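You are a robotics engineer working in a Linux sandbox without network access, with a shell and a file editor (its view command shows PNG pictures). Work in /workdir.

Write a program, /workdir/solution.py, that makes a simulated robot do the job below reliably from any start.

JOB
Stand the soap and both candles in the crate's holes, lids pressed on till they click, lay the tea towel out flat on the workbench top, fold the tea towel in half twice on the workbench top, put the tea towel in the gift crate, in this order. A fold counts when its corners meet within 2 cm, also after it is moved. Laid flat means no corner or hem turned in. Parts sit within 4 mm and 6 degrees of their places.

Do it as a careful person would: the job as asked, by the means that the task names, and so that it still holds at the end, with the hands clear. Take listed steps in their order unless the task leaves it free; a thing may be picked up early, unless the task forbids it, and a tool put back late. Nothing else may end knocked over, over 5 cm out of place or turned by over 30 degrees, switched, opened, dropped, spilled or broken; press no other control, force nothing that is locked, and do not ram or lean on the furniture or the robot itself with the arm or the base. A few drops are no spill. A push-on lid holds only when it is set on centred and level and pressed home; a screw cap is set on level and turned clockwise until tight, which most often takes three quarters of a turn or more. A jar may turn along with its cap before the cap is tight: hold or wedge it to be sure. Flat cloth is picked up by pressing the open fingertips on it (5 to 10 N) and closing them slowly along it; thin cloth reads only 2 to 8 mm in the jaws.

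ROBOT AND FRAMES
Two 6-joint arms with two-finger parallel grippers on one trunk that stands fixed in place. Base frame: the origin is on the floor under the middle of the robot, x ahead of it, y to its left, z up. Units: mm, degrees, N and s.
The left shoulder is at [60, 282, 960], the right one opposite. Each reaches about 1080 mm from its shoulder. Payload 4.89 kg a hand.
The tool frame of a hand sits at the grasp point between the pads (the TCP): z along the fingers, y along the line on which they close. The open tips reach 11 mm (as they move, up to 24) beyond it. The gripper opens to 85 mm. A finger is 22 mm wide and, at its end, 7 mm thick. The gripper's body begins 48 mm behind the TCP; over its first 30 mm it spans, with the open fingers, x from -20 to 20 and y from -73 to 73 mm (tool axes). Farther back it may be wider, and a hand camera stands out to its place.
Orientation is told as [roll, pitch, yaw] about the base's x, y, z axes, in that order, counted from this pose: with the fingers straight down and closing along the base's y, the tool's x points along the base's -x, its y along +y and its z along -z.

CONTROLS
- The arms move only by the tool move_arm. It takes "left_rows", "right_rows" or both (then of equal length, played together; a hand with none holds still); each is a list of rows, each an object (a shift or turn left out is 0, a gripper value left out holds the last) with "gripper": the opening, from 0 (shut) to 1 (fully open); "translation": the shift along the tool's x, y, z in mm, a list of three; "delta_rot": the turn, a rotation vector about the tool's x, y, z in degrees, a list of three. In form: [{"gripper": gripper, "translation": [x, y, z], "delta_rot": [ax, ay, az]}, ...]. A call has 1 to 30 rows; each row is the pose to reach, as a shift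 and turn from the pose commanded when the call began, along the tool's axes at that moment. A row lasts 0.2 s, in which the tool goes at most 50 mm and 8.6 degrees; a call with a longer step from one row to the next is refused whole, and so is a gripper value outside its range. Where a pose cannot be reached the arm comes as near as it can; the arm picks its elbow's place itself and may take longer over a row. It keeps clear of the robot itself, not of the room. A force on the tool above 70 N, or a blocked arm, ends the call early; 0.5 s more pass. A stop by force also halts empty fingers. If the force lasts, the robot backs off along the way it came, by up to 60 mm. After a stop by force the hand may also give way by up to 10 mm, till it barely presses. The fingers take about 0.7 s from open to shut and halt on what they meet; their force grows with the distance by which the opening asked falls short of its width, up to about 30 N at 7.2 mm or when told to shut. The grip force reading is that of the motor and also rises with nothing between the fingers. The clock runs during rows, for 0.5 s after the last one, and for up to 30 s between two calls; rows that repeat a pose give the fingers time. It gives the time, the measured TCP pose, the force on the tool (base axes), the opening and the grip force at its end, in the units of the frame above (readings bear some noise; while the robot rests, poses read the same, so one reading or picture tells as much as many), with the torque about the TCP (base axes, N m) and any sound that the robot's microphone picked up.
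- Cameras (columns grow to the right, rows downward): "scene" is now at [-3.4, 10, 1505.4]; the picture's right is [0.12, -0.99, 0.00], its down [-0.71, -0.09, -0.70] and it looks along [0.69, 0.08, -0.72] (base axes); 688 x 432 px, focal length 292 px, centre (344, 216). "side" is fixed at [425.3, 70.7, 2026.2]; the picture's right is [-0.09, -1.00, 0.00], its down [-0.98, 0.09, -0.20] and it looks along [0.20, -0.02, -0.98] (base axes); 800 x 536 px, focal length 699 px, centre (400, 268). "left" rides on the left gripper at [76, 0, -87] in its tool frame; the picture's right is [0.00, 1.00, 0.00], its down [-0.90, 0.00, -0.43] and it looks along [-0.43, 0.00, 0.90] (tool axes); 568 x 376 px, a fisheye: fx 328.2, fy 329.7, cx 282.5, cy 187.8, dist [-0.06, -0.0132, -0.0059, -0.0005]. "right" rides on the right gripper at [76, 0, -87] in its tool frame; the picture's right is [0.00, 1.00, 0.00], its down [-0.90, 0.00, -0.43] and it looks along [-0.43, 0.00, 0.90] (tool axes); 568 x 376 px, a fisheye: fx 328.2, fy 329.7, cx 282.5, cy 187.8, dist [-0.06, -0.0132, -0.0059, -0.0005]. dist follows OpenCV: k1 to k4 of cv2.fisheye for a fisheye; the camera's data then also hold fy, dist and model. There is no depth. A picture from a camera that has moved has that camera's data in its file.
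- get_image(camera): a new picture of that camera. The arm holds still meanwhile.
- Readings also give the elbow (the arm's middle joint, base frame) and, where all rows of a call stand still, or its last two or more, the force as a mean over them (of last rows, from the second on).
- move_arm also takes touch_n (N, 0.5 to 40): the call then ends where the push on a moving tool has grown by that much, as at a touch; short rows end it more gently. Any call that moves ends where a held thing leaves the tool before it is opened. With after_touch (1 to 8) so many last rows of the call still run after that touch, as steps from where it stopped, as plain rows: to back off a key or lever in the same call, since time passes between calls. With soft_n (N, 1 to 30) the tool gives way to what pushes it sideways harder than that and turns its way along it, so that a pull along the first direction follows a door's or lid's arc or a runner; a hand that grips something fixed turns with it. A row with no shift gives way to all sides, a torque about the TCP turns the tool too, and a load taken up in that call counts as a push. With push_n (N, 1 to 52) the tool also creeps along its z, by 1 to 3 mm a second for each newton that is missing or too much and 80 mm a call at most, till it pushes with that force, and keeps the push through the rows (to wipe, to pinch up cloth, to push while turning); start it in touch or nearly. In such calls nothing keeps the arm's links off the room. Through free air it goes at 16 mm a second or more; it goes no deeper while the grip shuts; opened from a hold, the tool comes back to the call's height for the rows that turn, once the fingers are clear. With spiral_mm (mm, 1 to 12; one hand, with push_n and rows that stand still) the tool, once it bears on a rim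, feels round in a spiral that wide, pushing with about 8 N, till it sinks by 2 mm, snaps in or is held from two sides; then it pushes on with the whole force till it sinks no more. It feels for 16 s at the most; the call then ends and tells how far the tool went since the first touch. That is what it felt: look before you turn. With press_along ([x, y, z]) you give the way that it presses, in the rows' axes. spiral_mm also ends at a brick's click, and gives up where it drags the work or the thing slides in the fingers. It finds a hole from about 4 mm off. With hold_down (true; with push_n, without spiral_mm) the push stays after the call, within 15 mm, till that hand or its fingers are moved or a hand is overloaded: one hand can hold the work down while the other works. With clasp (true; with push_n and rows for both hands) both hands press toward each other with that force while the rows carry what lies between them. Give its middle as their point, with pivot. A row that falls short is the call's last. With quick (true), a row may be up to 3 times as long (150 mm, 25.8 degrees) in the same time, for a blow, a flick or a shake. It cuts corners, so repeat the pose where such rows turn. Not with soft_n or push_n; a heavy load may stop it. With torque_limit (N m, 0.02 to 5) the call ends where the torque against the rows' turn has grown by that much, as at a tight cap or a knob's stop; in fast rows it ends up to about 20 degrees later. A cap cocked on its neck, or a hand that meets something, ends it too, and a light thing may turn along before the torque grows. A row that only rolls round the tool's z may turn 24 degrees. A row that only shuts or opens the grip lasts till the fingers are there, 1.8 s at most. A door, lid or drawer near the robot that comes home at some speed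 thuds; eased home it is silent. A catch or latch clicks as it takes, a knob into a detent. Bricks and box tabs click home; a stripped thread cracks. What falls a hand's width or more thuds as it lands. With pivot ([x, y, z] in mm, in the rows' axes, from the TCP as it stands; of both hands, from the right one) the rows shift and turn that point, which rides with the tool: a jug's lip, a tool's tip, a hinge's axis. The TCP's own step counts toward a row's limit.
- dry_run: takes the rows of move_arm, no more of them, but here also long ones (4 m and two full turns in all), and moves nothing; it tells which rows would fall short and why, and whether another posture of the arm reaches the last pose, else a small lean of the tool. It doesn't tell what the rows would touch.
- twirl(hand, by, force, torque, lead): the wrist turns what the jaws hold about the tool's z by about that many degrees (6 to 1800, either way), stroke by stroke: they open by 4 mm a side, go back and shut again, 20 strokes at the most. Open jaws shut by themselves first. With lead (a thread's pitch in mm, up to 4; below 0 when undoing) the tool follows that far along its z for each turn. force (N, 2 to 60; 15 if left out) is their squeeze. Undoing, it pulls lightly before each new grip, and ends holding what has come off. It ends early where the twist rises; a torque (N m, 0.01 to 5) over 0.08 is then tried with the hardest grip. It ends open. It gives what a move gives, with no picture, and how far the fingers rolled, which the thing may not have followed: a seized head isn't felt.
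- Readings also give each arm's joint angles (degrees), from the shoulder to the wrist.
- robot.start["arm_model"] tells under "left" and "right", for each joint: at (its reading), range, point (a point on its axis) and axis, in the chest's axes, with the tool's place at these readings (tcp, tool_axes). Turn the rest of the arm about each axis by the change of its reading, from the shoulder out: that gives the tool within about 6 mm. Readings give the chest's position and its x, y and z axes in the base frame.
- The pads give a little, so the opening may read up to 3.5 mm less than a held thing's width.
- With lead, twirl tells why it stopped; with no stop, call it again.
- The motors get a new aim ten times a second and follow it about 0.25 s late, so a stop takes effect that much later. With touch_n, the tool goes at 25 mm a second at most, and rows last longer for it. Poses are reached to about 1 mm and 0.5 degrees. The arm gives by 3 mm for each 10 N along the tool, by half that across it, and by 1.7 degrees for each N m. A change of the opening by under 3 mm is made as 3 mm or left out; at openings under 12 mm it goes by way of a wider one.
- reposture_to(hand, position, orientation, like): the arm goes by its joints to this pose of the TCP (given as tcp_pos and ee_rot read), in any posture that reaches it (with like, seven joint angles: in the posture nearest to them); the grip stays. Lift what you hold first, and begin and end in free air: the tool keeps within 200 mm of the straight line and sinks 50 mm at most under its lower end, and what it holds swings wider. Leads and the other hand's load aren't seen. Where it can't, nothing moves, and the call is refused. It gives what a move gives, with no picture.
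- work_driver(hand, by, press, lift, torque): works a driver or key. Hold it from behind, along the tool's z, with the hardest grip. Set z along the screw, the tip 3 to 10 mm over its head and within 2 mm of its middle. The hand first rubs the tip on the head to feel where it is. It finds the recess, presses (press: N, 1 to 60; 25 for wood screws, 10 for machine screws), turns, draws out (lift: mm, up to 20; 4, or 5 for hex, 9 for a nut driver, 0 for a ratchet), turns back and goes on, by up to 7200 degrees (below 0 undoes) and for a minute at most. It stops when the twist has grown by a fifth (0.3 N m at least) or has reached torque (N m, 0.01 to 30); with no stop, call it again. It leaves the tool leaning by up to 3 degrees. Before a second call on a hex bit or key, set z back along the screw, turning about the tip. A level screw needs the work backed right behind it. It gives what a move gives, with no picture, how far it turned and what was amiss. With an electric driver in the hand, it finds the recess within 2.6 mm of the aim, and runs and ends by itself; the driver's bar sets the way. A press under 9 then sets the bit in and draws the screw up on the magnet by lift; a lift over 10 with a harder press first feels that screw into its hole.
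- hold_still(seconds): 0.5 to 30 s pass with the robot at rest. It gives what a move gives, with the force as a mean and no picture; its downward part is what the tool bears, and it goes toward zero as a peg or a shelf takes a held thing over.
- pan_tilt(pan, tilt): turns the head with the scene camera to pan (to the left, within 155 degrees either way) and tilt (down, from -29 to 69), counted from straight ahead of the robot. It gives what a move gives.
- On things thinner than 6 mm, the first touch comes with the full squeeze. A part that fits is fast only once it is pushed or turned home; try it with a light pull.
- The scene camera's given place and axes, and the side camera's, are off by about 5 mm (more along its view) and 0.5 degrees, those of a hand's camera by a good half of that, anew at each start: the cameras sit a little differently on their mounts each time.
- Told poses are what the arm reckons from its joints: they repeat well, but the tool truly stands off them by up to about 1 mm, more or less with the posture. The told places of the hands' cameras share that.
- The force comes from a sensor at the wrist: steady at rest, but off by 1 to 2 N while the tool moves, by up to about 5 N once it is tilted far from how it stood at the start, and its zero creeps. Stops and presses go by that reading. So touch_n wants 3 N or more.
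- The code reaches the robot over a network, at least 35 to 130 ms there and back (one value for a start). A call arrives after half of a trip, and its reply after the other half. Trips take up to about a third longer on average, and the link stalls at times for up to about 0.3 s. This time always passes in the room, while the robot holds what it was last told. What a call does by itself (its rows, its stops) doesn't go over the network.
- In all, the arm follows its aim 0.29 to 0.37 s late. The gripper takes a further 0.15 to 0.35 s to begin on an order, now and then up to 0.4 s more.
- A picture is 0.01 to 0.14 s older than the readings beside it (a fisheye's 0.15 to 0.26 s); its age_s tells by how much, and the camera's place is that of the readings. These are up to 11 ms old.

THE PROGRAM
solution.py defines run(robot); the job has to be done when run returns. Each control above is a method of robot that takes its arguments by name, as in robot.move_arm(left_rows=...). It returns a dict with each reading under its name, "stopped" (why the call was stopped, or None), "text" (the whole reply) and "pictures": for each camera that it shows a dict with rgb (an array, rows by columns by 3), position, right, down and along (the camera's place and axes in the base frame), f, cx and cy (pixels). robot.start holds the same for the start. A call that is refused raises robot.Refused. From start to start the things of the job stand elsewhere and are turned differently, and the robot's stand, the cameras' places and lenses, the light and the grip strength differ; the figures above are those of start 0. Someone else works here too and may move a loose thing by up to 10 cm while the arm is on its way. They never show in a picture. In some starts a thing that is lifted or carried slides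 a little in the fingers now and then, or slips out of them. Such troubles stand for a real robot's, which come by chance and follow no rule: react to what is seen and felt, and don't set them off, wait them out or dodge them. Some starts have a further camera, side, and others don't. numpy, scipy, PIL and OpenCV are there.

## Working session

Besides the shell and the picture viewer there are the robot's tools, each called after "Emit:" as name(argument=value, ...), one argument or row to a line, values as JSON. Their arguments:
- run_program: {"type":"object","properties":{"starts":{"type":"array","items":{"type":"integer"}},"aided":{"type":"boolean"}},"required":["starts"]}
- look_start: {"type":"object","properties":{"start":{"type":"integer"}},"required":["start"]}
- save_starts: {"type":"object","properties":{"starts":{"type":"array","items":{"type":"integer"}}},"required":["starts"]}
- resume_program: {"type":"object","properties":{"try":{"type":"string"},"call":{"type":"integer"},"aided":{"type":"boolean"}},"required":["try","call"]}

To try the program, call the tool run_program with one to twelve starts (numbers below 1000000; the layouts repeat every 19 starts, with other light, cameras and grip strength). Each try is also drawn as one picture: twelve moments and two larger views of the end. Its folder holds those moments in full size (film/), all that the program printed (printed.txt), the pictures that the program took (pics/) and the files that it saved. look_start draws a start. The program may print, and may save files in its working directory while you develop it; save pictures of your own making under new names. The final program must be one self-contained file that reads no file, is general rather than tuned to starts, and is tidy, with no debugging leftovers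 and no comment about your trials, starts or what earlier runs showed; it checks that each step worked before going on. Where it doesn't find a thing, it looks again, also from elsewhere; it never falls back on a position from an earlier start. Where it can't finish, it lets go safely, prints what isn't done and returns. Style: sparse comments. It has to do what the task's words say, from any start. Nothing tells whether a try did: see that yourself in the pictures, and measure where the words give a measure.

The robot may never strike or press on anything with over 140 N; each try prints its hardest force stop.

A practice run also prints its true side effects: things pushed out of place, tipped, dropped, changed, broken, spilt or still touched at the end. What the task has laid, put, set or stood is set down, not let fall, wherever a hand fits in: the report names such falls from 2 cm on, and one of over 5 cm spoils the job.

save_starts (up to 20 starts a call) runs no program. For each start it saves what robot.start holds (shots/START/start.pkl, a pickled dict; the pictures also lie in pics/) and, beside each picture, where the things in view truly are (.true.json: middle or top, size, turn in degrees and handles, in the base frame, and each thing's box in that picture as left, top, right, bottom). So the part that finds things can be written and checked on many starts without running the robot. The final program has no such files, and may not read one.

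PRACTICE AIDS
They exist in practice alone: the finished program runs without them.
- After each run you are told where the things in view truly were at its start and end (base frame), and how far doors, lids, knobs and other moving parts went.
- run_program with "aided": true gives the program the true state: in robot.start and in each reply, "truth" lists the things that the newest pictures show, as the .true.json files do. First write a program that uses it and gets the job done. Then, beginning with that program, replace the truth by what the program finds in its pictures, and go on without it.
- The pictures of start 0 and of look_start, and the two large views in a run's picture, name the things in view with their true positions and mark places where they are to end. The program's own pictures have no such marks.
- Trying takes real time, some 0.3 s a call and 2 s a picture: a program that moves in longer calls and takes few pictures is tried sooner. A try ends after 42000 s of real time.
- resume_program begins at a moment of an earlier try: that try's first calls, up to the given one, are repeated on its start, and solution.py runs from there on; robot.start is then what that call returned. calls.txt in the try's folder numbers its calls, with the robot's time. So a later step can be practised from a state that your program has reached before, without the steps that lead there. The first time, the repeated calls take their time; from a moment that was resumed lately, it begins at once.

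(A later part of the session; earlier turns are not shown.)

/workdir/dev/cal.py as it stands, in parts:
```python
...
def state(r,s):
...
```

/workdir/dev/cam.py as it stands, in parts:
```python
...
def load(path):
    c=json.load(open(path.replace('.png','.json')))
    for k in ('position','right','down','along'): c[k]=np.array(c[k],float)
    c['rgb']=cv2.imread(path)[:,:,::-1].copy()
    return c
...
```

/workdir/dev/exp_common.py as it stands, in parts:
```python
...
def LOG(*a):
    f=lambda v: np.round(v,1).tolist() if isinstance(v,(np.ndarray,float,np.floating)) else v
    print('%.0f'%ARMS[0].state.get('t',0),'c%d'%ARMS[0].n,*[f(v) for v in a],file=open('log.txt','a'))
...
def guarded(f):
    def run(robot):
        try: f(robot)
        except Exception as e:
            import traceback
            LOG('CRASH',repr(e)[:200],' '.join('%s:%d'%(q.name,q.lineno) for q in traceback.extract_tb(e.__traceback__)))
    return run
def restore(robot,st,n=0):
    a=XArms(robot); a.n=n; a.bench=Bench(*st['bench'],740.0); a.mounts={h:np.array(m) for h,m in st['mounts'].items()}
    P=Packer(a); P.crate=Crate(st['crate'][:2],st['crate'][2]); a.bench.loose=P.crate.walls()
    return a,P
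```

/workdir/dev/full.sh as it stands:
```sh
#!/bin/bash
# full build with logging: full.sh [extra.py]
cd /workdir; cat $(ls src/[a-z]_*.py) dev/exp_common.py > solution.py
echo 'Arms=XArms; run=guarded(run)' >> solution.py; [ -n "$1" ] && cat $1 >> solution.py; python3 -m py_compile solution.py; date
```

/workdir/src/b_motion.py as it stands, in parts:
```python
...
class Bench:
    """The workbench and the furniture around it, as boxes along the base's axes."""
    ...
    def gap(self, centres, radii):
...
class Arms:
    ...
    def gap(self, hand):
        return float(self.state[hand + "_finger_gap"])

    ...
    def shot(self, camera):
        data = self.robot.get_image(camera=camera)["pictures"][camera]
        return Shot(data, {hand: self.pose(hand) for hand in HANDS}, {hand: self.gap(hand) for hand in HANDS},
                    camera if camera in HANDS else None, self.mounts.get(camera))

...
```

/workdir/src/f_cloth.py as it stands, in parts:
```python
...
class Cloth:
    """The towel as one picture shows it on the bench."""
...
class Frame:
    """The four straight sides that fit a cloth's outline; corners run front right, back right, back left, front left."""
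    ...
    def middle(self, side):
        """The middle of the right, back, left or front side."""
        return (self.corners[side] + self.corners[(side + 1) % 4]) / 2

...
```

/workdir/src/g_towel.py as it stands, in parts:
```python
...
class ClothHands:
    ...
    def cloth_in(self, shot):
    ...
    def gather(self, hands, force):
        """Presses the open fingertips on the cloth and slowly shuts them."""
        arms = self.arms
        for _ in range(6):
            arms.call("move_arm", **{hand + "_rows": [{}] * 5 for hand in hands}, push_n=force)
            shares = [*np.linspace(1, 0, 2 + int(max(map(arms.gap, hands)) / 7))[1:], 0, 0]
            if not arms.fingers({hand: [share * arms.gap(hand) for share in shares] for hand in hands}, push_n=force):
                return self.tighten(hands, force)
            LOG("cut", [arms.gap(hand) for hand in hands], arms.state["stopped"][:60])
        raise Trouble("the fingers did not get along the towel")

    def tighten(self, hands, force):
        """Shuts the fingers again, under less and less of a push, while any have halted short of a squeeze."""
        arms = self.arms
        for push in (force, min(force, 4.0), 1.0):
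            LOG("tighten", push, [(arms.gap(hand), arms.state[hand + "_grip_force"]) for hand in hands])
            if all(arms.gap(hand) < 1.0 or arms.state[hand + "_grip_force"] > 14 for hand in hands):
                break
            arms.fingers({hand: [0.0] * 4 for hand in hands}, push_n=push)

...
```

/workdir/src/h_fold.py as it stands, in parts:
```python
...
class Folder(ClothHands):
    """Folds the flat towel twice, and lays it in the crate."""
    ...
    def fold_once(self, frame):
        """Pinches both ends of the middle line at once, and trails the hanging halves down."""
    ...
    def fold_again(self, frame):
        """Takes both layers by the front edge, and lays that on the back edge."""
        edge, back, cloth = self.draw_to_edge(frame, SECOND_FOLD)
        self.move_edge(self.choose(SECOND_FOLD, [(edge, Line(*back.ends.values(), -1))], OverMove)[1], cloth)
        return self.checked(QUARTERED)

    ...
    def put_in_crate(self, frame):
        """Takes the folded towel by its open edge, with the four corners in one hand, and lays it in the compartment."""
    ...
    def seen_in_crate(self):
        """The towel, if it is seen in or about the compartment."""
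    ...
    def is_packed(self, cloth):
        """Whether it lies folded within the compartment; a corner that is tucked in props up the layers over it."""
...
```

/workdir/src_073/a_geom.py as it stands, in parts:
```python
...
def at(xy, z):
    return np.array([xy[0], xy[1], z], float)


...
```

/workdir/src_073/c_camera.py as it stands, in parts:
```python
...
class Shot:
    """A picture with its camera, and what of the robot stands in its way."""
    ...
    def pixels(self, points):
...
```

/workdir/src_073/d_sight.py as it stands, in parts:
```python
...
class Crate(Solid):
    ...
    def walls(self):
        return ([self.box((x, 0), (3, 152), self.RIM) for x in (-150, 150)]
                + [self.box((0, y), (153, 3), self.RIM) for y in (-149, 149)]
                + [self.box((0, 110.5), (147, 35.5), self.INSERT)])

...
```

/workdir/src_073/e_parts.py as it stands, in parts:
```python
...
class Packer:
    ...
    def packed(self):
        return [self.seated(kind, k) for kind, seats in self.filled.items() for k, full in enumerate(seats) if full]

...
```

```bash
cd /workdir; cat > /tmp/e7.py <<'EOF'
ST={'bench': (418.0, -532.0), 'crate': [618.0, 261.0, 89.0], 'mounts': {'left': [-0.76, 1.76, 0.2, 0.34, -0.07, -0.08], 'right': [-0.63, 3.8, 2.47, -0.32, 0.08, 0.03]}}
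ALWAYS=False
def main(robot):
    a,P=restore(robot,ST,184); F=Folder(a,P)
    P.filled={k:[True]*len(v) for k,v in P.filled.items()}; a.bench.loose=P.crate.walls()+P.packed()
    frame=Frame(F.cloth_in(a.shot('right')))
    T=F.tighten
    def tighten(hands,force):
        stuck=any(a.gap(h)>4.5 for h in hands)
        T(hands,force)
        LOG('after',[(a.gap(h),a.state[h+'_grip_force']) for h in hands])
        if not stuck and not ALWAYS: raise ValueError('not stuck')
    F.tighten=tighten
    frame=F.fold_once(frame)
    frame=F.fold_again(frame)
    F.put_in_crate(frame)
    c=F.seen_in_crate()
    LOG('packed',c and F.is_packed(c))
run=guarded(main)
EOF
bash dev/full.sh /tmp/e7.py
```

```text
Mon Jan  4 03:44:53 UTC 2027
```

Emit:
resume_program(
  try="073_start140",
  call=184,
)

```text
start 140: the program ran to its end; ended at 461 s after 26 calls; force stops 0; side effects: none; picture: runs/077_start140/film.png
truly, at the start (base frame, mm): green potted candle middle [622.0, 48.0, 770.0], turned 88.0 degrees; green potted candle middle [628.0, 232.0, 770.0], turned 88.0 degrees; purple soap bar middle [652.0, 139.0, 770.0], turned 96.0 degrees; wooden candle lid middle [719.0, 67.0, 756.0], turned 88.0 degrees; wooden candle lid middle [725.0, 207.0, 756.0], turned 88.0 degrees; tea towel middle [622.0, -367.0, 764.0], its own corners [[595.0, -389.0, 741.0], [739.0, -345.0, 741.0], [620.0, -302.0, 776.0], [466.0, -385.0, 741.0]], 18% lying open; workbench top top [648.0, 60.0, 740.0], turned -90.0 degrees; gift crate top [672.0, 138.0, 746.0], turned 88.0 degrees; candle pyramid leaflet middle [851.0, 280.0, 991.0], turned -90.0 degrees; ribbon rack leaflet middle [851.0, -160.0, 991.0], turned -90.0 degrees; gift crate middle [637.0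, 140.0, 756.0], turned 88.0 degrees
truly, at the end (base frame, mm): green potted candle middle [504.0, 162.0, 770.0], turned 90.0 degrees; green potted candle middle [502.0, 356.0, 770.0], turned 90.0 degrees; purple soap bar middle [503.0, 259.0, 770.0], turned 91.0 degrees; wooden candle lid middle [504.0, 161.0, 798.0], turned 92.0 degrees; wooden candle lid middle [503.0, 356.0, 798.0], turned 91.0 degrees; tea towel middle [600.0, -155.0, 742.0], its own corners [[772.0, -261.0, 741.0], [762.0, -267.0, 741.0], [435.0, -272.0, 741.0], [448.0, -272.0, 748.0]], 51% lying open; workbench top top [648.0, 60.0, 740.0], turned -90.0 degrees; gift crate top [649.0, 261.0, 746.0], turned 91.0 degrees; ribbon rack leaflet middle [851.0, -160.0, 991.0], turned -90.0 degrees; gift crate middle [614.0, 260.0, 756.0], turned 91.0 degrees
```

```bash
cd /workdir; cat runs/077*/log.txt
```

```text
402 c185 line 179 (0, 180) (0, 10) (36, 35, [-10, 20])
411 c190 edges 618 1.0
423 c193 tighten 10.1 [(7.2, 3.3), (6.3, 3.8)]
424 c194 tighten 4.0 [(7.2, 3.5), (6.3, 4.2)]
426 c195 tighten 1.0 [(2.4, 25.2), (6.3, 3.6)]
428 c196 after [(2.4, 25.8), (2.1, 29.2)]
439 c200 slack 12.4 [[1.6, -0.7, -0.8], [-2.3, 0.0, -1.3]] [2.4, 2.1]
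460 c210 frame [15.2, 253.4] [343.8, 237.0, 336.6, 241.0] skew 0.2 stray 6.0 blunt [5.4, 7.4, 5.7, 3.1] hearts [9.5, 10.0, inf, inf]
460 c210 TROUBLE the towel does not lie as it should
460 c210 CRASH Trouble('the towel does not lie as it should') run:2642 main:2665 fold_once:2402 checked:2416
```

```bash
cd /workdir; sed -i 's/for push in (force, min(force, 4.0), 1.0):/for push in (3.0, 1.0, 1.0):/; s/return self.tighten(hands, force)/return self.tighten(hands)/; s/def tighten(self, hands, force):/def tighten(self, hands):/' src/g_towel.py; sed -n 42,62p src/g_towel.py
cat > /tmp/e7.py <<'EOF'
ST={'bench': (418.0, -532.0), 'crate': [618.0, 261.0, 89.0], 'mounts': {'left': [-0.76, 1.76, 0.2, 0.34, -0.07, -0.08], 'right': [-0.63, 3.8, 2.47, -0.32, 0.08, 0.03]}}
def main(robot):
    a,P=restore(robot,ST,184); F=Folder(a,P)
    P.filled={k:[True]*len(v) for k,v in P.filled.items()}; a.bench.loose=P.crate.walls()+P.packed()
    frame=Frame(F.cloth_in(a.shot('right')))
    F.slack=9
    frame=F.fold_once(frame)
    frame=F.fold_again(frame)
    F.put_in_crate(frame)
    c=F.seen_in_crate()
    LOG('packed',c and F.is_packed(c))
run=guarded(main)
EOF
bash dev/full.sh /tmp/e7.py
```

```text
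    def gather(self, hands, force):
        """Presses the open fingertips on the cloth and slowly shuts them."""
        arms = self.arms
        for _ in range(6):
            arms.call("move_arm", **{hand + "_rows": [{}] * 5 for hand in hands}, push_n=force)
            shares = [*np.linspace(1, 0, 2 + int(max(map(arms.gap, hands)) / 7))[1:], 0, 0]
            if not arms.fingers({hand: [share * arms.gap(hand) for share in shares] for hand in hands}, push_n=force):
                return self.tighten(hands)
            LOG("cut", [arms.gap(hand) for hand in hands], arms.state["stopped"][:60])
        raise Trouble("the fingers did not get along the towel")

    def tighten(self, hands):
        """Shuts the fingers again, under less and less of a push, while any have halted short of a squeeze."""
        arms = self.arms
        for push in (3.0, 1.0, 1.0):
            LOG("tighten", push, [(arms.gap(hand), arms.state[hand + "_grip_force"]) for hand in hands])
            if all(arms.gap(hand) < 1.0 or arms.state[hand + "_grip_force"] > 14 for hand in hands):
                break
            arms.fingers({hand: [0.0] * 4 for hand in hands}, push_n=push)

    def pinch_pose(self, hand, pinches, widest):
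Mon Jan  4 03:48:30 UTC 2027
```

Emit:
resume_program(
  try="073_start140",
  call=184,
)

```text
start 140: the program ran to its end; ended at 457 s after 24 calls; force stops 0; side effects: none; picture: runs/078_start140/film.png
truly, at the start (base frame, mm): green potted candle middle [622.0, 48.0, 770.0], turned 88.0 degrees; green potted candle middle [628.0, 232.0, 770.0], turned 88.0 degrees; purple soap bar middle [652.0, 139.0, 770.0], turned 96.0 degrees; wooden candle lid middle [719.0, 67.0, 756.0], turned 88.0 degrees; wooden candle lid middle [725.0, 207.0, 756.0], turned 88.0 degrees; tea towel middle [622.0, -367.0, 764.0], its own corners [[595.0, -389.0, 741.0], [739.0, -345.0, 741.0], [620.0, -302.0, 776.0], [466.0, -385.0, 741.0]], 18% lying open; workbench top top [648.0, 60.0, 740.0], turned -90.0 degrees; gift crate top [672.0, 138.0, 746.0], turned 88.0 degrees; candle pyramid leaflet middle [851.0, 280.0, 991.0], turned -90.0 degrees; ribbon rack leaflet middle [851.0, -160.0, 991.0], turned -90.0 degrees; gift crate middle [637.0, 140.0, 756.0], turned 88.0 degrees
truly, at the end (base frame, mm): green potted candle middle [504.0, 162.0, 770.0], turned 90.0 degrees; green potted candle middle [502.0, 356.0, 770.0], turned 90.0 degrees; purple soap bar middle [503.0, 259.0, 770.0], turned 91.0 degrees; wooden candle lid middle [504.0, 161.0, 798.0], turned 92.0 degrees; wooden candle lid middle [503.0, 356.0, 798.0], turned 91.0 degrees; tea towel middle [595.0, -161.0, 742.0], its own corners [[773.0, -261.0, 741.0], [738.0, -296.0, 741.0], [414.0, -266.0, 741.0], [449.0, -272.0, 749.0]], 54% lying open; workbench top top [648.0, 60.0, 740.0], turned -90.0 degrees; gift crate top [649.0, 261.0, 746.0], turned 91.0 degrees;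 ribbon rack leaflet middle [851.0, -160.0, 991.0], turned -90.0 degrees; gift crate middle [614.0, 260.0, 756.0], turned 91.0 degrees
```

```bash
cd /workdir; cat runs/078*/log.txt; ls runs/078*/
```

```text
402 c185 line 179 (0, 180) (0, 10) (36, 35, [-10, 20])
411 c190 edges 614 1.0
422 c193 tighten 3.0 [(7.5, 4.7), (4.8, 20.7)]
424 c194 tighten 1.0 [(2.4, 25.8), (2.7, 30.4)]
435 c198 slack 10.0 [[2.2, -0.1, -0.4], [-3.3, 0.7, -0.9]] [2.4, 2.1]
456 c208 frame [-11.1, 260.1] [372.6, 255.0, 332.2, 237.5] skew 8.2 stray 31.4 blunt [18.9, 35.8, 1.9, 0.3] hearts [14.2, 24.5, inf, inf]
456 c208 TROUBLE the towel does not lie as it should
456 c208 CRASH Trouble('the towel does not lie as it should') run:2642 main:2658 fold_once:2402 checked:2416
calls.txt
film
film.png
log.txt
pics
printed.txt
shot185.pkl
shot189.pkl
shot190.pkl
shot207.pkl
solution.py
v195_pinch.jpg
v199_hung.jpg
v202_down.jpg
v208_survey.jpg
```

```bash
cd /workdir; python3 - <<'EOF'
import cv2,glob,numpy as np
rows=[]
for r in ('077','078'):
    fs=sorted(glob.glob('runs/%s_start140/v*.jpg'%r))[:3]+sorted(glob.glob('runs/%s_start140/pics/*right.png'%r))[-1:]
    rows.append(np.hstack([cv2.resize(cv2.imread(f),(500,331)) for f in fs]))
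cv2.imwrite('viz/m.png',np.vstack(rows))
EOF
ls runs/078_start140/film runs/078_start140/pics
```

```text
runs/078_start140/film:
00_402s.png
01_402s.png
02_424s.png
03_424s.png
04_424s.png
05_424s.png
06_447s.png
07_447s.png
08_447s.png
09_447s.png
10_457s.png
11_457s.png

runs/078_start140/pics:
223_right.json
223_right.png
224_right.json
224_right.png
228_left.json
228_left.png
229_right.json
229_right.png
235_right.json
235_right.png
239_right.json
239_right.png
242_right.json
242_right.png
248_right.json
248_right.png
249_right.json
249_right.png
```

View /workdir/viz/m.png

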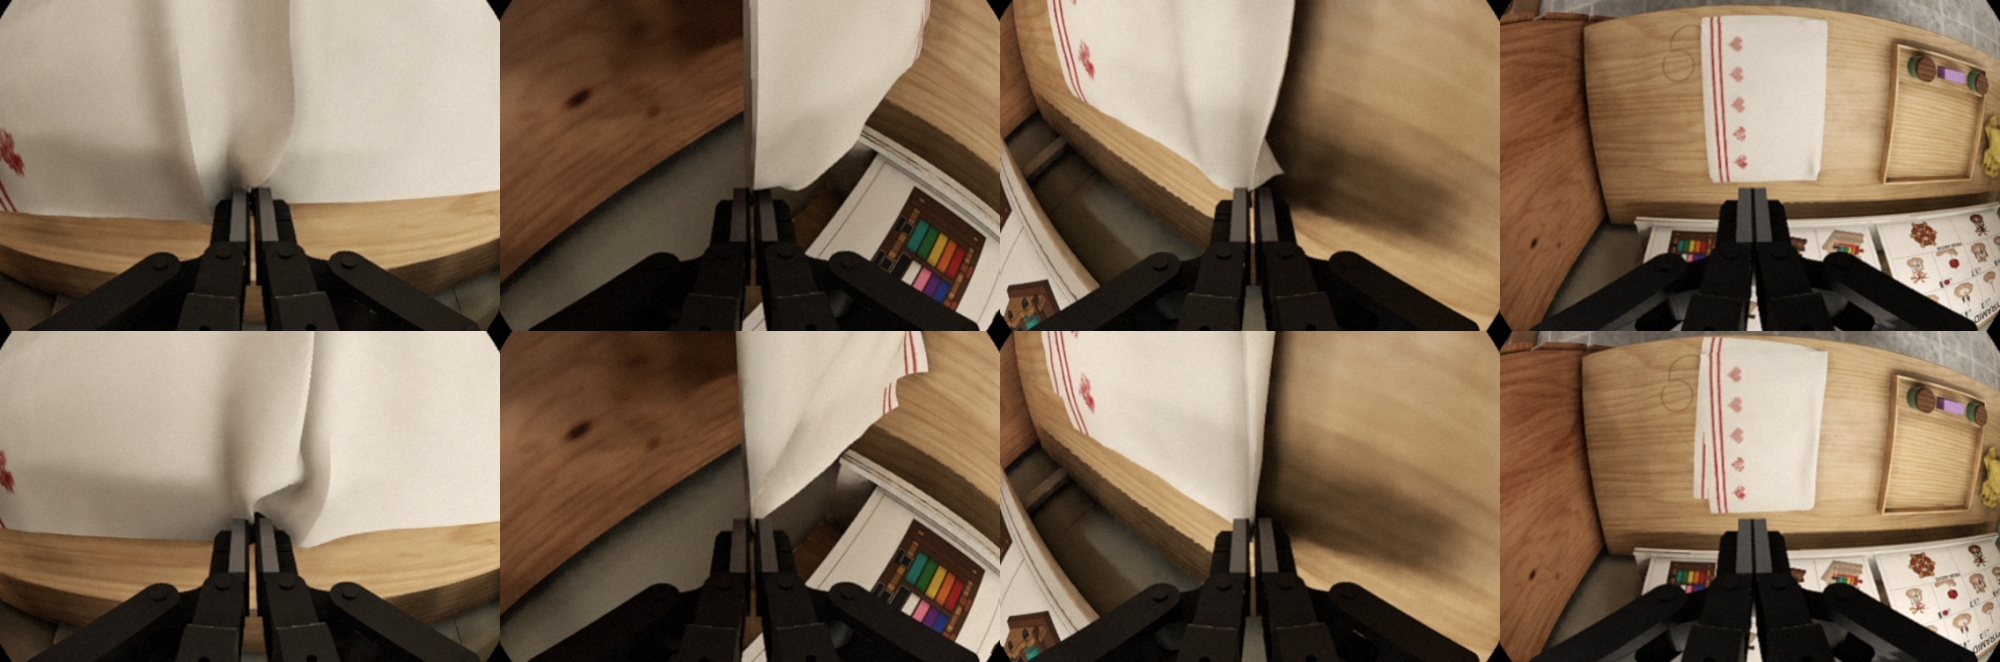

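View /workdir/runs/078_start140/film.png

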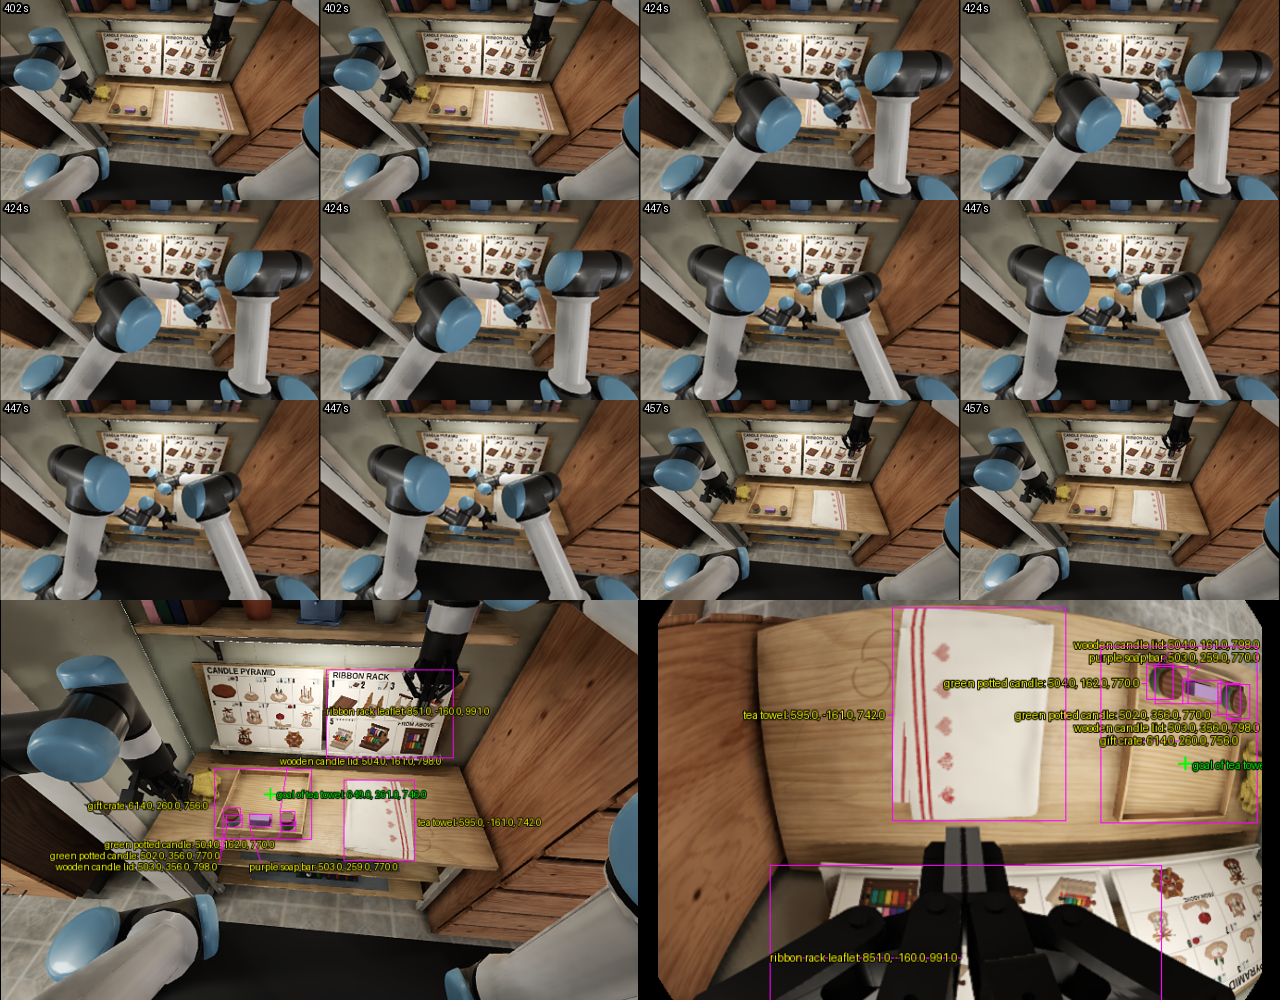

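```bash
cd /workdir; export PYTHONPATH=dev:$PYTHONPATH; cat dev/cal.py | head -40; ls dev; python3 - <<'EOF'
import pickle,numpy as np
for k in (185,189,190):
    d=pickle.load(open('runs/078_start140/shot%d.pkl'%k,'rb'))['sh']
    print(k,d.keys())
    for key in d:
        if 'pose' in key: print({h:(p[0].round(1),p[1].round(3)) for h,p in d[key].items()})
EOF
ls -d runs/*start{7,26,45,64,83,102,121} 2>/dev/null
```

```text
from lib import *
n=lambda f:int(f.split('/')[-1].split('_')[0])
def state(r,s):
    p='/tmp/cal_%s_%s.pkl'%(r,s)
    if os.path.exists(p): return pickle.load(open(p,'rb'))
    d='/workdir/runs/%s_start%s'%(r,s); fs=[f for f in sorted(glob.glob(d+'/pics/*.png'),key=n) if n(f)>1]
    B=true_bench(int(s)); shots=[file_shot(f) for f in fs[:4]]
    mounts,cr=calibrate(shots,find_crate(shots[-1],B))
    sh=file_shot(fs[4]); sh.remount(mounts['right']); B=find_bench(sh,B)
    st=dict(bench=(float(B.front),float(B.right)),crate=np.round([*cr.xy,cr.yaw],1).tolist(),mounts={h:m.round(2).tolist() for h,m in mounts.items()})
    pickle.dump(st,open(p,'wb')); return st
def cloth_of(r,s,f):
    st=state(r,s); sh=file_shot(f,0); sh.remount(np.array(st['mounts'][sh.hand])); B=Bench(*st['bench'],740.)
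    cr=Crate(st['crate'][:2],st['crate'][2]); cr=Crate(cr.xy+[0,max(0,B.right+640-cr.rim()[0][:,1].min())],cr.yaw)
    sh.hide([at(xy, z) for xy in cr.box((0, 0), (160, 160), 0).rim(40)[0] for z in (BENCH_TOP, Crate.RIM + 25)])
    return Cloth(sh,B),B
if __name__=='__main__':
    r,s=sys.argv[1].split(':'); d='/workdir/runs/%s_start%s'%(r,s); fs=[f for f in sorted(glob.glob(d+'/pics/*.png'),key=n) if n(f)>1]
    B0=true_bench(int(s)); out=['%s bench err %s'%(s,(np.array(state(r,s)['bench'])-[B0.front,B0.right]).round(1))]; on=0
    for a,f in zip(fs,fs[1:]):
        if 'left' in a and 'right' in f and n(f)==n(a)+1: on=4; continue
        if on and 'right' in f and json.load(open(f.replace('.png','.json')))['position'][2]>1080:
            on-=1; cl,B=cloth_of(r,s,f)
            if not cl.found: continue
            F=Frame(cl)
            if F.sides[1]>270 or F.stray>20: on=0; continue
            k=1 if F.sides[0]>200 else 2
            out.append(' '.join(map(str,('  ',n(f),k,F.sides.round().astype(int),'k%.0f s%.0f'%(F.skew,F.stray),F.blunt.round(1),'h%.0f'%F.hearts()[1],'x%.0f'%(cl.outline[:,0].min()-B.front),'OK' if F.shows(k) else 'no','CREASED' if k==2 and cl.creased(0) else ''))))
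    print('\n'.join(out))
after.py
base0.py
cal.py
cam.py
cl.py
cr1.py
cr2.py
crop.py
crops.py
curl.py
curl2.py
cv.py
dry.py
ears.py
ed.py
ends.py
exp_common.py
f0.py
f1.py
f1c.py
f1tab.py
f2.py
f3.py
fake.py
final.sh
fl.py
flap.py
folds.py
full.sh
fv.py
g2.py
gaps.py
gaptab.py
h_fold_048.py
h_fold_049.py
halves.py
hangs.py
hangstat.py
hangtab.py
hearts.py
hem.py
hid.py
hpics.py
ix.py
k1.py
kin.py
laid.py
lays.py
le.py
lg.sh
lib.py
mk.sh
mont.py
ov.py
par.sh
pk.py
pm.py
pp.py
pv.py
pv2.py
qv.py
raw.py
replay.py
room.py
sc.py
sc2.py
sc3.py
sc4.py
sc5.py
seg.py
segcmp.py
show.py
slid.py
st2.py
st72.py
stg.py
story.py
strip.py
sub.py
sv.py
t1.py
t2.py
t3.py
t4.py
t5.py
truth.py
tv.py
tv2.py
vs.sh
w1.py
zoom.py
185 dict_keys(['rgb', 'origin', 'axes', 'focal', 'centre', 'lens', 'poses', 'gaps', 'hand', 'told', '_clear', '_layers'])
{'left': (array([ 348.7,  368.9, 1059.2]), array([[-1.   , -0.003, -0.002],
       [-0.003,  1.   , -0.002],
       [ 0.002, -0.002, -1.   ]])), 'right': (array([ 565.4, -186.2, 1201.6]), array([[-0.999,  0.005, -0.035],
       [ 0.005,  1.   ,  0.004],
       [ 0.035,  0.003, -0.999]]))}
189 dict_keys(['rgb', 'origin', 'axes', 'focal', 'centre', 'lens', 'poses', 'gaps', 'hand', 'told', '_clear', '_layers'])
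{'left': (array([ 451.5, -212. ,  819.1]), array([[-1.   ,  0.005,  0.   ],
       [ 0.005,  1.   ,  0.   ],
       [ 0.   ,  0.   , -1.   ]])), 'right': (array([ 747.1, -218.2,  822.1]), array([[-0.985,  0.014,  0.174],
       [ 0.014,  1.   , -0.001],
       [-0.174,  0.002, -0.985]]))}
190 dict_keys(['rgb', 'origin', 'axes', 'focal', 'centre', 'lens', 'poses', 'gaps', 'hand', 'told', '_clear', '_layers'])
{'left': (array([ 451.5, -212. ,  819.1]), array([[-1.   ,  0.005,  0.   ],
       [ 0.005,  1.   ,  0.   ],
       [ 0.   ,  0.   , -1.   ]])), 'right': (array([ 747.1, -218.2,  822.1]), array([[-0.985,  0.014,  0.174],
       [ 0.014,  1.   , -0.001],
       [-0.174,  0.002, -0.985]]))}
runs/006_start7
runs/007_start7
runs/008_start7
runs/015_start7
runs/031_start7
runs/032_start7
runs/052_start26
runs/064_start45
runs/069_start83
runs/070_start102
```

```bash
cd /workdir; cat src/c_camera.py; sed -n 40,90p src/a_geom.py
```

```text
# ---------------------------------------------------------------- pictures

class Shot:
    """A picture with its camera, and what of the robot stands in its way."""

    def __init__(self, data, poses=None, gaps=None, hand=None, mount=None):
        self.rgb = np.ascontiguousarray(data["rgb"][..., :3])
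        self.origin = np.array(data["position"], float)
        self.axes = np.column_stack([unit(data[k]) for k in ("right", "down", "along")])
        self.focal = np.array([data["f"], data.get("fy", data["f"])], float)
        self.centre = np.array([data["cx"], data["cy"]], float)
        self.lens = np.array(data["dist"], float) if data.get("model") == "fisheye" else None
        self.poses, self.gaps, self.hand = poses or {}, gaps or {}, hand
        self.told = self.origin, self.axes
        self._clear = self._layers = None
        if mount is not None:
            self.remount(mount)

    def remount(self, mount):
        """Corrects the camera's place by a shift (mm) and a turn (degrees) in its own axes."""
        origin, axes = self.told
        self.origin = origin + axes @ mount[:3]
        self.axes = axes @ Rotation.from_rotvec(mount[3:], degrees=True).as_matrix()

    def bent(self, angle):
        a2 = angle ** 2
        return 1 + a2 * (self.lens[0] + a2 * (self.lens[1] + a2 * (self.lens[2] + a2 * self.lens[3])))

    def pixels(self, points):
        d = (np.asarray(points, float) - self.origin) @ self.axes
        if self.lens is None:
            scale = 1 / np.maximum(d[..., 2], 1e-3)
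        else:
            off = np.hypot(d[..., 0], d[..., 1]) + 1e-9
            angle = np.arctan2(off, d[..., 2])
            held = np.minimum(angle, 1.25)
            scale = (held * self.bent(held) + angle - held) / off
        return self.centre + self.focal * d[..., :2] * scale[..., None]

    def rays(self, pixels):
        q = (np.asarray(pixels, float) - self.centre) / self.focal
        if self.lens is None:
            d = np.concatenate([q, np.ones_like(q[..., :1])], -1)
        else:
            off = np.linalg.norm(q, axis=-1, keepdims=True) + 1e-9
            angle = off
            for _ in range(8):
                angle = np.minimum(off / self.bent(angle), 1.3)
            d = np.concatenate([q / off * np.sin(angle), np.cos(angle)], -1)
        return d / np.linalg.norm(d, axis=-1, keepdims=True) @ self.axes.T

    def on_level(self, pixels, z):
        d = self.rays(pixels)
        return self.origin + d * ((z - self.origin[2]) / np.minimum(d[..., 2:], -1e-6))

    def layers(self):
        """Brightness, and how far each pixel leans from the wood's colour to that of each kind of part."""
        if self._layers is None:
            r, g, b = np.moveaxis(np.log(cv2.GaussianBlur(self.rgb.astype(np.float32), (0, 0), 0.7) + 8), -1, 0)
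            wood = self.clear() & (g > np.median(g)) & (g - b > np.percentile(g - b, 50))
            red, yellow = (v - np.median(v[wood]) for v in (r - g, g - b))
            off_wood = red - yellow * np.where(yellow > 0, 0.85, 0.55)
            lit = g > np.median(g[wood]) - 2.0
            self._layers = {"light": (r + g) / 2,
                            "candle": np.clip(-off_wood / 0.17, 0, 1) * (lit & (yellow < 0.3)),
                            "soap": np.clip(-yellow / 0.5, 0, 1) * lit,
                            "lid": np.clip(off_wood / 0.12, 0, 1) * (lit & ~grown(yellow < -0.33, 3))}
        return self._layers

    def hide(self, points):
        outline = cv2.convexHull(np.clip(self.pixels(points), -4000, 4000).astype(np.int32))
        self._clear = self.clear() & (cv2.fillConvexPoly(np.zeros(self.rgb.shape[:2], np.uint8), outline, 1) == 0)

    def clear(self):
        """Mask of the pixels that the robot does not hide."""
        if self._clear is not None:
            return self._clear
        h, w = self.rgb.shape[:2]
        hidden = np.zeros((h, w), np.uint8)
        for hand, (p, r) in self.poses.items():
            if hand == self.hand:
                continue
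            balls = np.column_stack(arm_posture(hand, p, r)[:2])
            reach = self.gaps[hand] / 2 + 5
            tips = [[*(p + s * reach * r[:, 1] + t * r[:, 2]), 14] for s in (-1, 1) for t in (-35, -20, -5, 10)]
            for *c, radius in np.vstack([balls, tips]):
                away = c - self.origin
                if away @ self.axes[:, 2] < 0.2 * np.linalg.norm(away):
                    continue
                u = unit(np.cross(away, [0.6, 0.0, 0.8]))
                t = np.linspace(0, 2 * np.pi, 16)[:, None]
                ring = c + 1.12 * radius * (np.cos(t) * u + np.sin(t) * np.cross(unit(away), u))
                cv2.fillConvexPoly(hidden, np.clip(self.pixels(ring), -4000, 4000).astype(np.int32), 1)
        if self.hand:
            p, r = self.poses[self.hand]
            gap = self.gaps[self.hand]
            grid = np.dstack(np.meshgrid(np.arange(w), np.arange(h)))
            d, o = self.rays(grid) @ r, (self.origin - p) @ r
            for x in (13.0, 0.0, -13.0):
                t = (x - o[0]) / np.minimum(d[..., 0], -1e-6)
                y, back = abs(o[1] + t * d[..., 1]), tip_reach(gap) + 4 - (o[2] + t * d[..., 2])
                outer = gap / 2 + 12 + np.clip(back - 28, 0, 22) * 0.9
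                hidden[(back > 0) & (y < outer) & ((y > gap / 2 - 3.5) | (back > 62))] = 1
            hidden[d @ r.T @ self.axes[:, 2] < 0.52] = 1
        self._clear = hidden == 0
        return self._clear


class TopView:
    """A picture redrawn from straight above on the level z; rows run along x, columns along y."""

    def __init__(self, shot, low, high, z, step=1.0):
        self.shot, self.low, self.z, self.step = shot, np.array(low, float), z, step
        self.x, self.y = np.meshgrid(np.arange(low[0], high[0], step), np.arange(low[1], high[1], step),
                                     indexing="ij")
        uv = shot.pixels(np.dstack([self.x, self.y, np.full_like(self.x, z)])).astype(np.float32)
        self.rgb = cv2.remap(shot.rgb, uv, None, cv2.INTER_CUBIC).astype(np.float32)
        self.seen = cv2.remap(shot.clear().astype(np.uint8) * 255, uv, None, cv2.INTER_LINEAR) > 250

    def place(self, cells):
        return self.low + self.step * np.asarray(cells, float)

    def sample(self, layer, xy):
        cells = (np.asarray(xy, float) - self.low) / self.step
        return ndimage.map_coordinates(np.asarray(layer, np.float32), np.moveaxis(cells, -1, 0), order=1)

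    def logs(self, blur):
        return np.log(cv2.GaussianBlur(self.rgb, (0, 0), blur / self.step).clip(0) + 6)


def disc(radius):
    return cv2.getStructuringElement(cv2.MORPH_ELLIPSE, (2 * radius + 1, 2 * radius + 1))


def opened(mask, radius):
    return cv2.morphologyEx(mask.astype(np.uint8), cv2.MORPH_OPEN, disc(radius)) > 0


def closed(mask, radius):
    return cv2.morphologyEx(mask.astype(np.uint8), cv2.MORPH_CLOSE, disc(radius)) > 0


def grown(mask, radius):
    return cv2.dilate(mask.astype(np.uint8), disc(radius)) > 0


def local_mean(values, where, sigma):
    """Mean of the values at the nearest places that count."""
    size = values.shape[::-1]
    small = [cv2.resize(a.astype(np.float32), None, fx=0.25, fy=0.25, interpolation=cv2.INTER_AREA)
             for a in (values * where, where)]
    total, weight = (cv2.GaussianBlur(a, (0, 0), sigma / 4) + 0.01 * cv2.GaussianBlur(a, (0, 0), sigma)
                     + 1e-5 * a.mean() for a in small)
    return cv2.resize(total / np.maximum(weight, 1e-12), size)


def fit_line(points):
    middle = points.mean(0)
    return middle, np.linalg.svd(points - middle, full_matrices=False)[2][0]


def crossing(p, d, q, e):
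    return p + d * (normal(e) @ (q - p)) / (normal(e) @ d)




def bearing(v):
    return math.degrees(math.atan2(v[1], v[0]))


def wrap(deg, period=360.0):
    return (deg + period / 2) % period - period / 2


def normal(v):
    return np.array([-v[1], v[0]])


def at(xy, z):
    return np.array([xy[0], xy[1], z], float)


def turned(axis, deg):
    return Rotation.from_rotvec(unit(axis) * math.radians(deg)).as_matrix()


def tool(yaw=0.0, pitch=0.0, roll=0.0):
    """Fingers down; pitch swings them toward heading(yaw), roll to the left of it."""
    return Rotation.from_euler("ZYX", [yaw, -pitch, roll], degrees=True).as_matrix() @ FINGERS_DOWN


def stood_up(r):
    """The nearest turn of the hand with the fingers straight down."""
    axis = np.cross(r[:, 2], -UP)
    return turned(axis, math.degrees(math.atan2(np.linalg.norm(axis), -r[2, 2]))) @ r


def angle_between(r0, r1):
    return math.degrees(math.acos(np.clip((np.trace(r0.T @ r1) - 1) / 2, -1, 1)))


def tip_reach(gap):
    """How far the fingertips stand beyond the TCP at an opening."""
    return 24.0 - 57.0 * (1 - math.sqrt(1 - (max(gap / 2 - 5.5, 0) / 57.0) ** 2))


def tips_on(point, r, gap):
    """The TCP at which the lowest edge of the fingertips lies on a point."""
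    return np.asarray(point, float) - tip_reach(gap) * r[:, 2] + 11 * r[:, 0] * np.clip(r[2, 0] / 0.15, -1, 1)
```

```bash
cd /workdir; export PYTHONPATH=dev:$PYTHONPATH; cat dev/lib.py; python3 - <<'EOF'
from lib import *
import pickle
def ld(p):
    d=pickle.load(open(p,'rb')); s=Shot.__new__(Shot); s.__dict__.update(d['sh']); return s,Bench(*d['bench'],740.)
sh,B=ld('runs/078_start140/shot185.pkl')
c=Cloth(sh,B); F=Frame(c); print(F.corners.round(1),F.sides.round(1),F.middle(1),F.middle(3),F.stray,F.blunt)
ims=[]
for k in (185,189,190):
    s,_=ld('runs/078_start140/shot%d.pkl'%k); im=s.rgb[:,:,::-1].copy()
    im=cv2.resize(im,None,fx=1.2,fy=1.2)
    for p in [*F.corners,F.middle(1),F.middle(3)]:
        uv=s.pixels(at(p,741))*1.2; cv2.circle(im,tuple(int(v) for v in uv),3,(255,0,0),1)
    ims.append(im)
cv2.imwrite('viz/m.png',np.hstack(ims))
EOF
```

```text
import glob,json,pickle,sys,os
sys.path.insert(0,'/workdir/dev')
exec(''.join(open(f).read() for f in sorted(glob.glob('/workdir/src/[a-z]_*.py'))))
from room import things
LOG=lambda *a:None
def rot_of(r): return Rotation.from_euler('xyz',r,degrees=True).as_matrix()@FINGERS_DOWN
def start_shot(s,cam):
    st=pickle.load(open(f'/workdir/shots/{s}/start.pkl','rb'))
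    poses={h:(np.array(st[h+'_tcp_pos']),rot_of(st[h+'_ee_rot'])) for h in HANDS}
    return Shot(st['pictures'][cam],poses,{h:st[h+'_finger_gap'] for h in HANDS},cam if cam in HANDS else None)
def true_bench(s):
    b=[t for t in things(s%19) if t['name']=='workbench top'][0]['top']
    return Bench(b[0]-229.5,b[1]-590,740.0)
def file_shot(path,gap=85):
    c=json.load(open(path.replace('.png','.json'))); c['rgb']=cv2.imread(path)[:,:,::-1].copy()
    cam=path.split('_')[-1][:-4]
    if cam not in HANDS: return Shot(c)
    A=np.column_stack([c[k] for k in('right','down','along')]); M=np.array([[0,1,0],[-.9025,0,-.4307],[-.4307,0,.9025]]).T
    R=A@M.T; p=np.array(c['position'])-R@[76,0,-87]
    return Shot(c,{cam:(p,R)},{cam:gap},cam)
def draw_cloth(cl,marks=(),ymax=760):
    v=cl.view; im=v.rgb.clip(0,255).astype(np.uint8).copy(); im[~cl.seen]//=2
    f=lambda p:tuple(int(round(t)) for t in ((np.array(p[:2])-v.low)/v.step)[::-1])
    if cl.found:
        for p,r in zip(cl.outline[::2],cl.real[::2]): cv2.circle(im,f(p),0,(0,160,0) if r else (255,0,255))
        for c in cl.corners:
            cv2.circle(im,f(c.tip),5,(0,0,255) if c.true else (255,255,0),1)
            if c.true:
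                cv2.line(im,f(c.tip),f(c.tip+c.hem*c.run),(255,0,0)); cv2.line(im,f(c.tip),f(c.tip+c.edge*c.run),(0,0,255))
    for m in marks: cv2.drawMarker(im,f(m),(0,255,255),0,8)
    return np.ascontiguousarray(im[:,:ymax][::-1,::-1])
def sheet(ims,cols,path='/workdir/viz/m.png',labels=None,scale=1):
    h=max(i.shape[0] for i in ims);w=max(i.shape[1] for i in ims)
    W=np.zeros((h*((len(ims)+cols-1)//cols),w*min(cols,len(ims)),3),np.uint8)
    for k,i in enumerate(ims):
        W[k//cols*h:k//cols*h+i.shape[0],k%cols*w:k%cols*w+i.shape[1]]=i
        if labels: cv2.putText(W,str(labels[k]),(k%cols*w+4,k//cols*h+18),0,0.55/min(scale,1),(0,255,255),1 if scale>0.7 else 2)
    if scale!=1: W=cv2.resize(W,None,fx=scale,fy=scale,interpolation=cv2.INTER_AREA if scale<1 else cv2.INTER_CUBIC)
    cv2.imwrite(path,W[:,:,::-1])
def saved(run,k):
    d=pickle.load(open(f'/workdir/runs/{run}/shot{k:03d}.pkl','rb')); sh=Shot.__new__(Shot); sh.__dict__.update(d['sh']); sh._clear=sh._layers=None
    return sh,(Bench(*d['bench'],740.0) if d['bench'] else None)
def true_crate(s):
    c=[t for t in things(s%19) if t['name']=='gift crate' and 'centre' in t][0]; return Crate(c['centre'][:2],c['yaw'])
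[[ 425.8 -450.4]
 [ 758.5 -455.9]
 [ 761.6   28. ]
 [ 432.6   31. ]] [332.7 483.9 329.  481.5] [ 760.03270332 -213.92008046] [ 429.19293335 -209.68105693] 2.290955439871294 [2.17081293 1.87087688 1.24866741 4.01001205]
```

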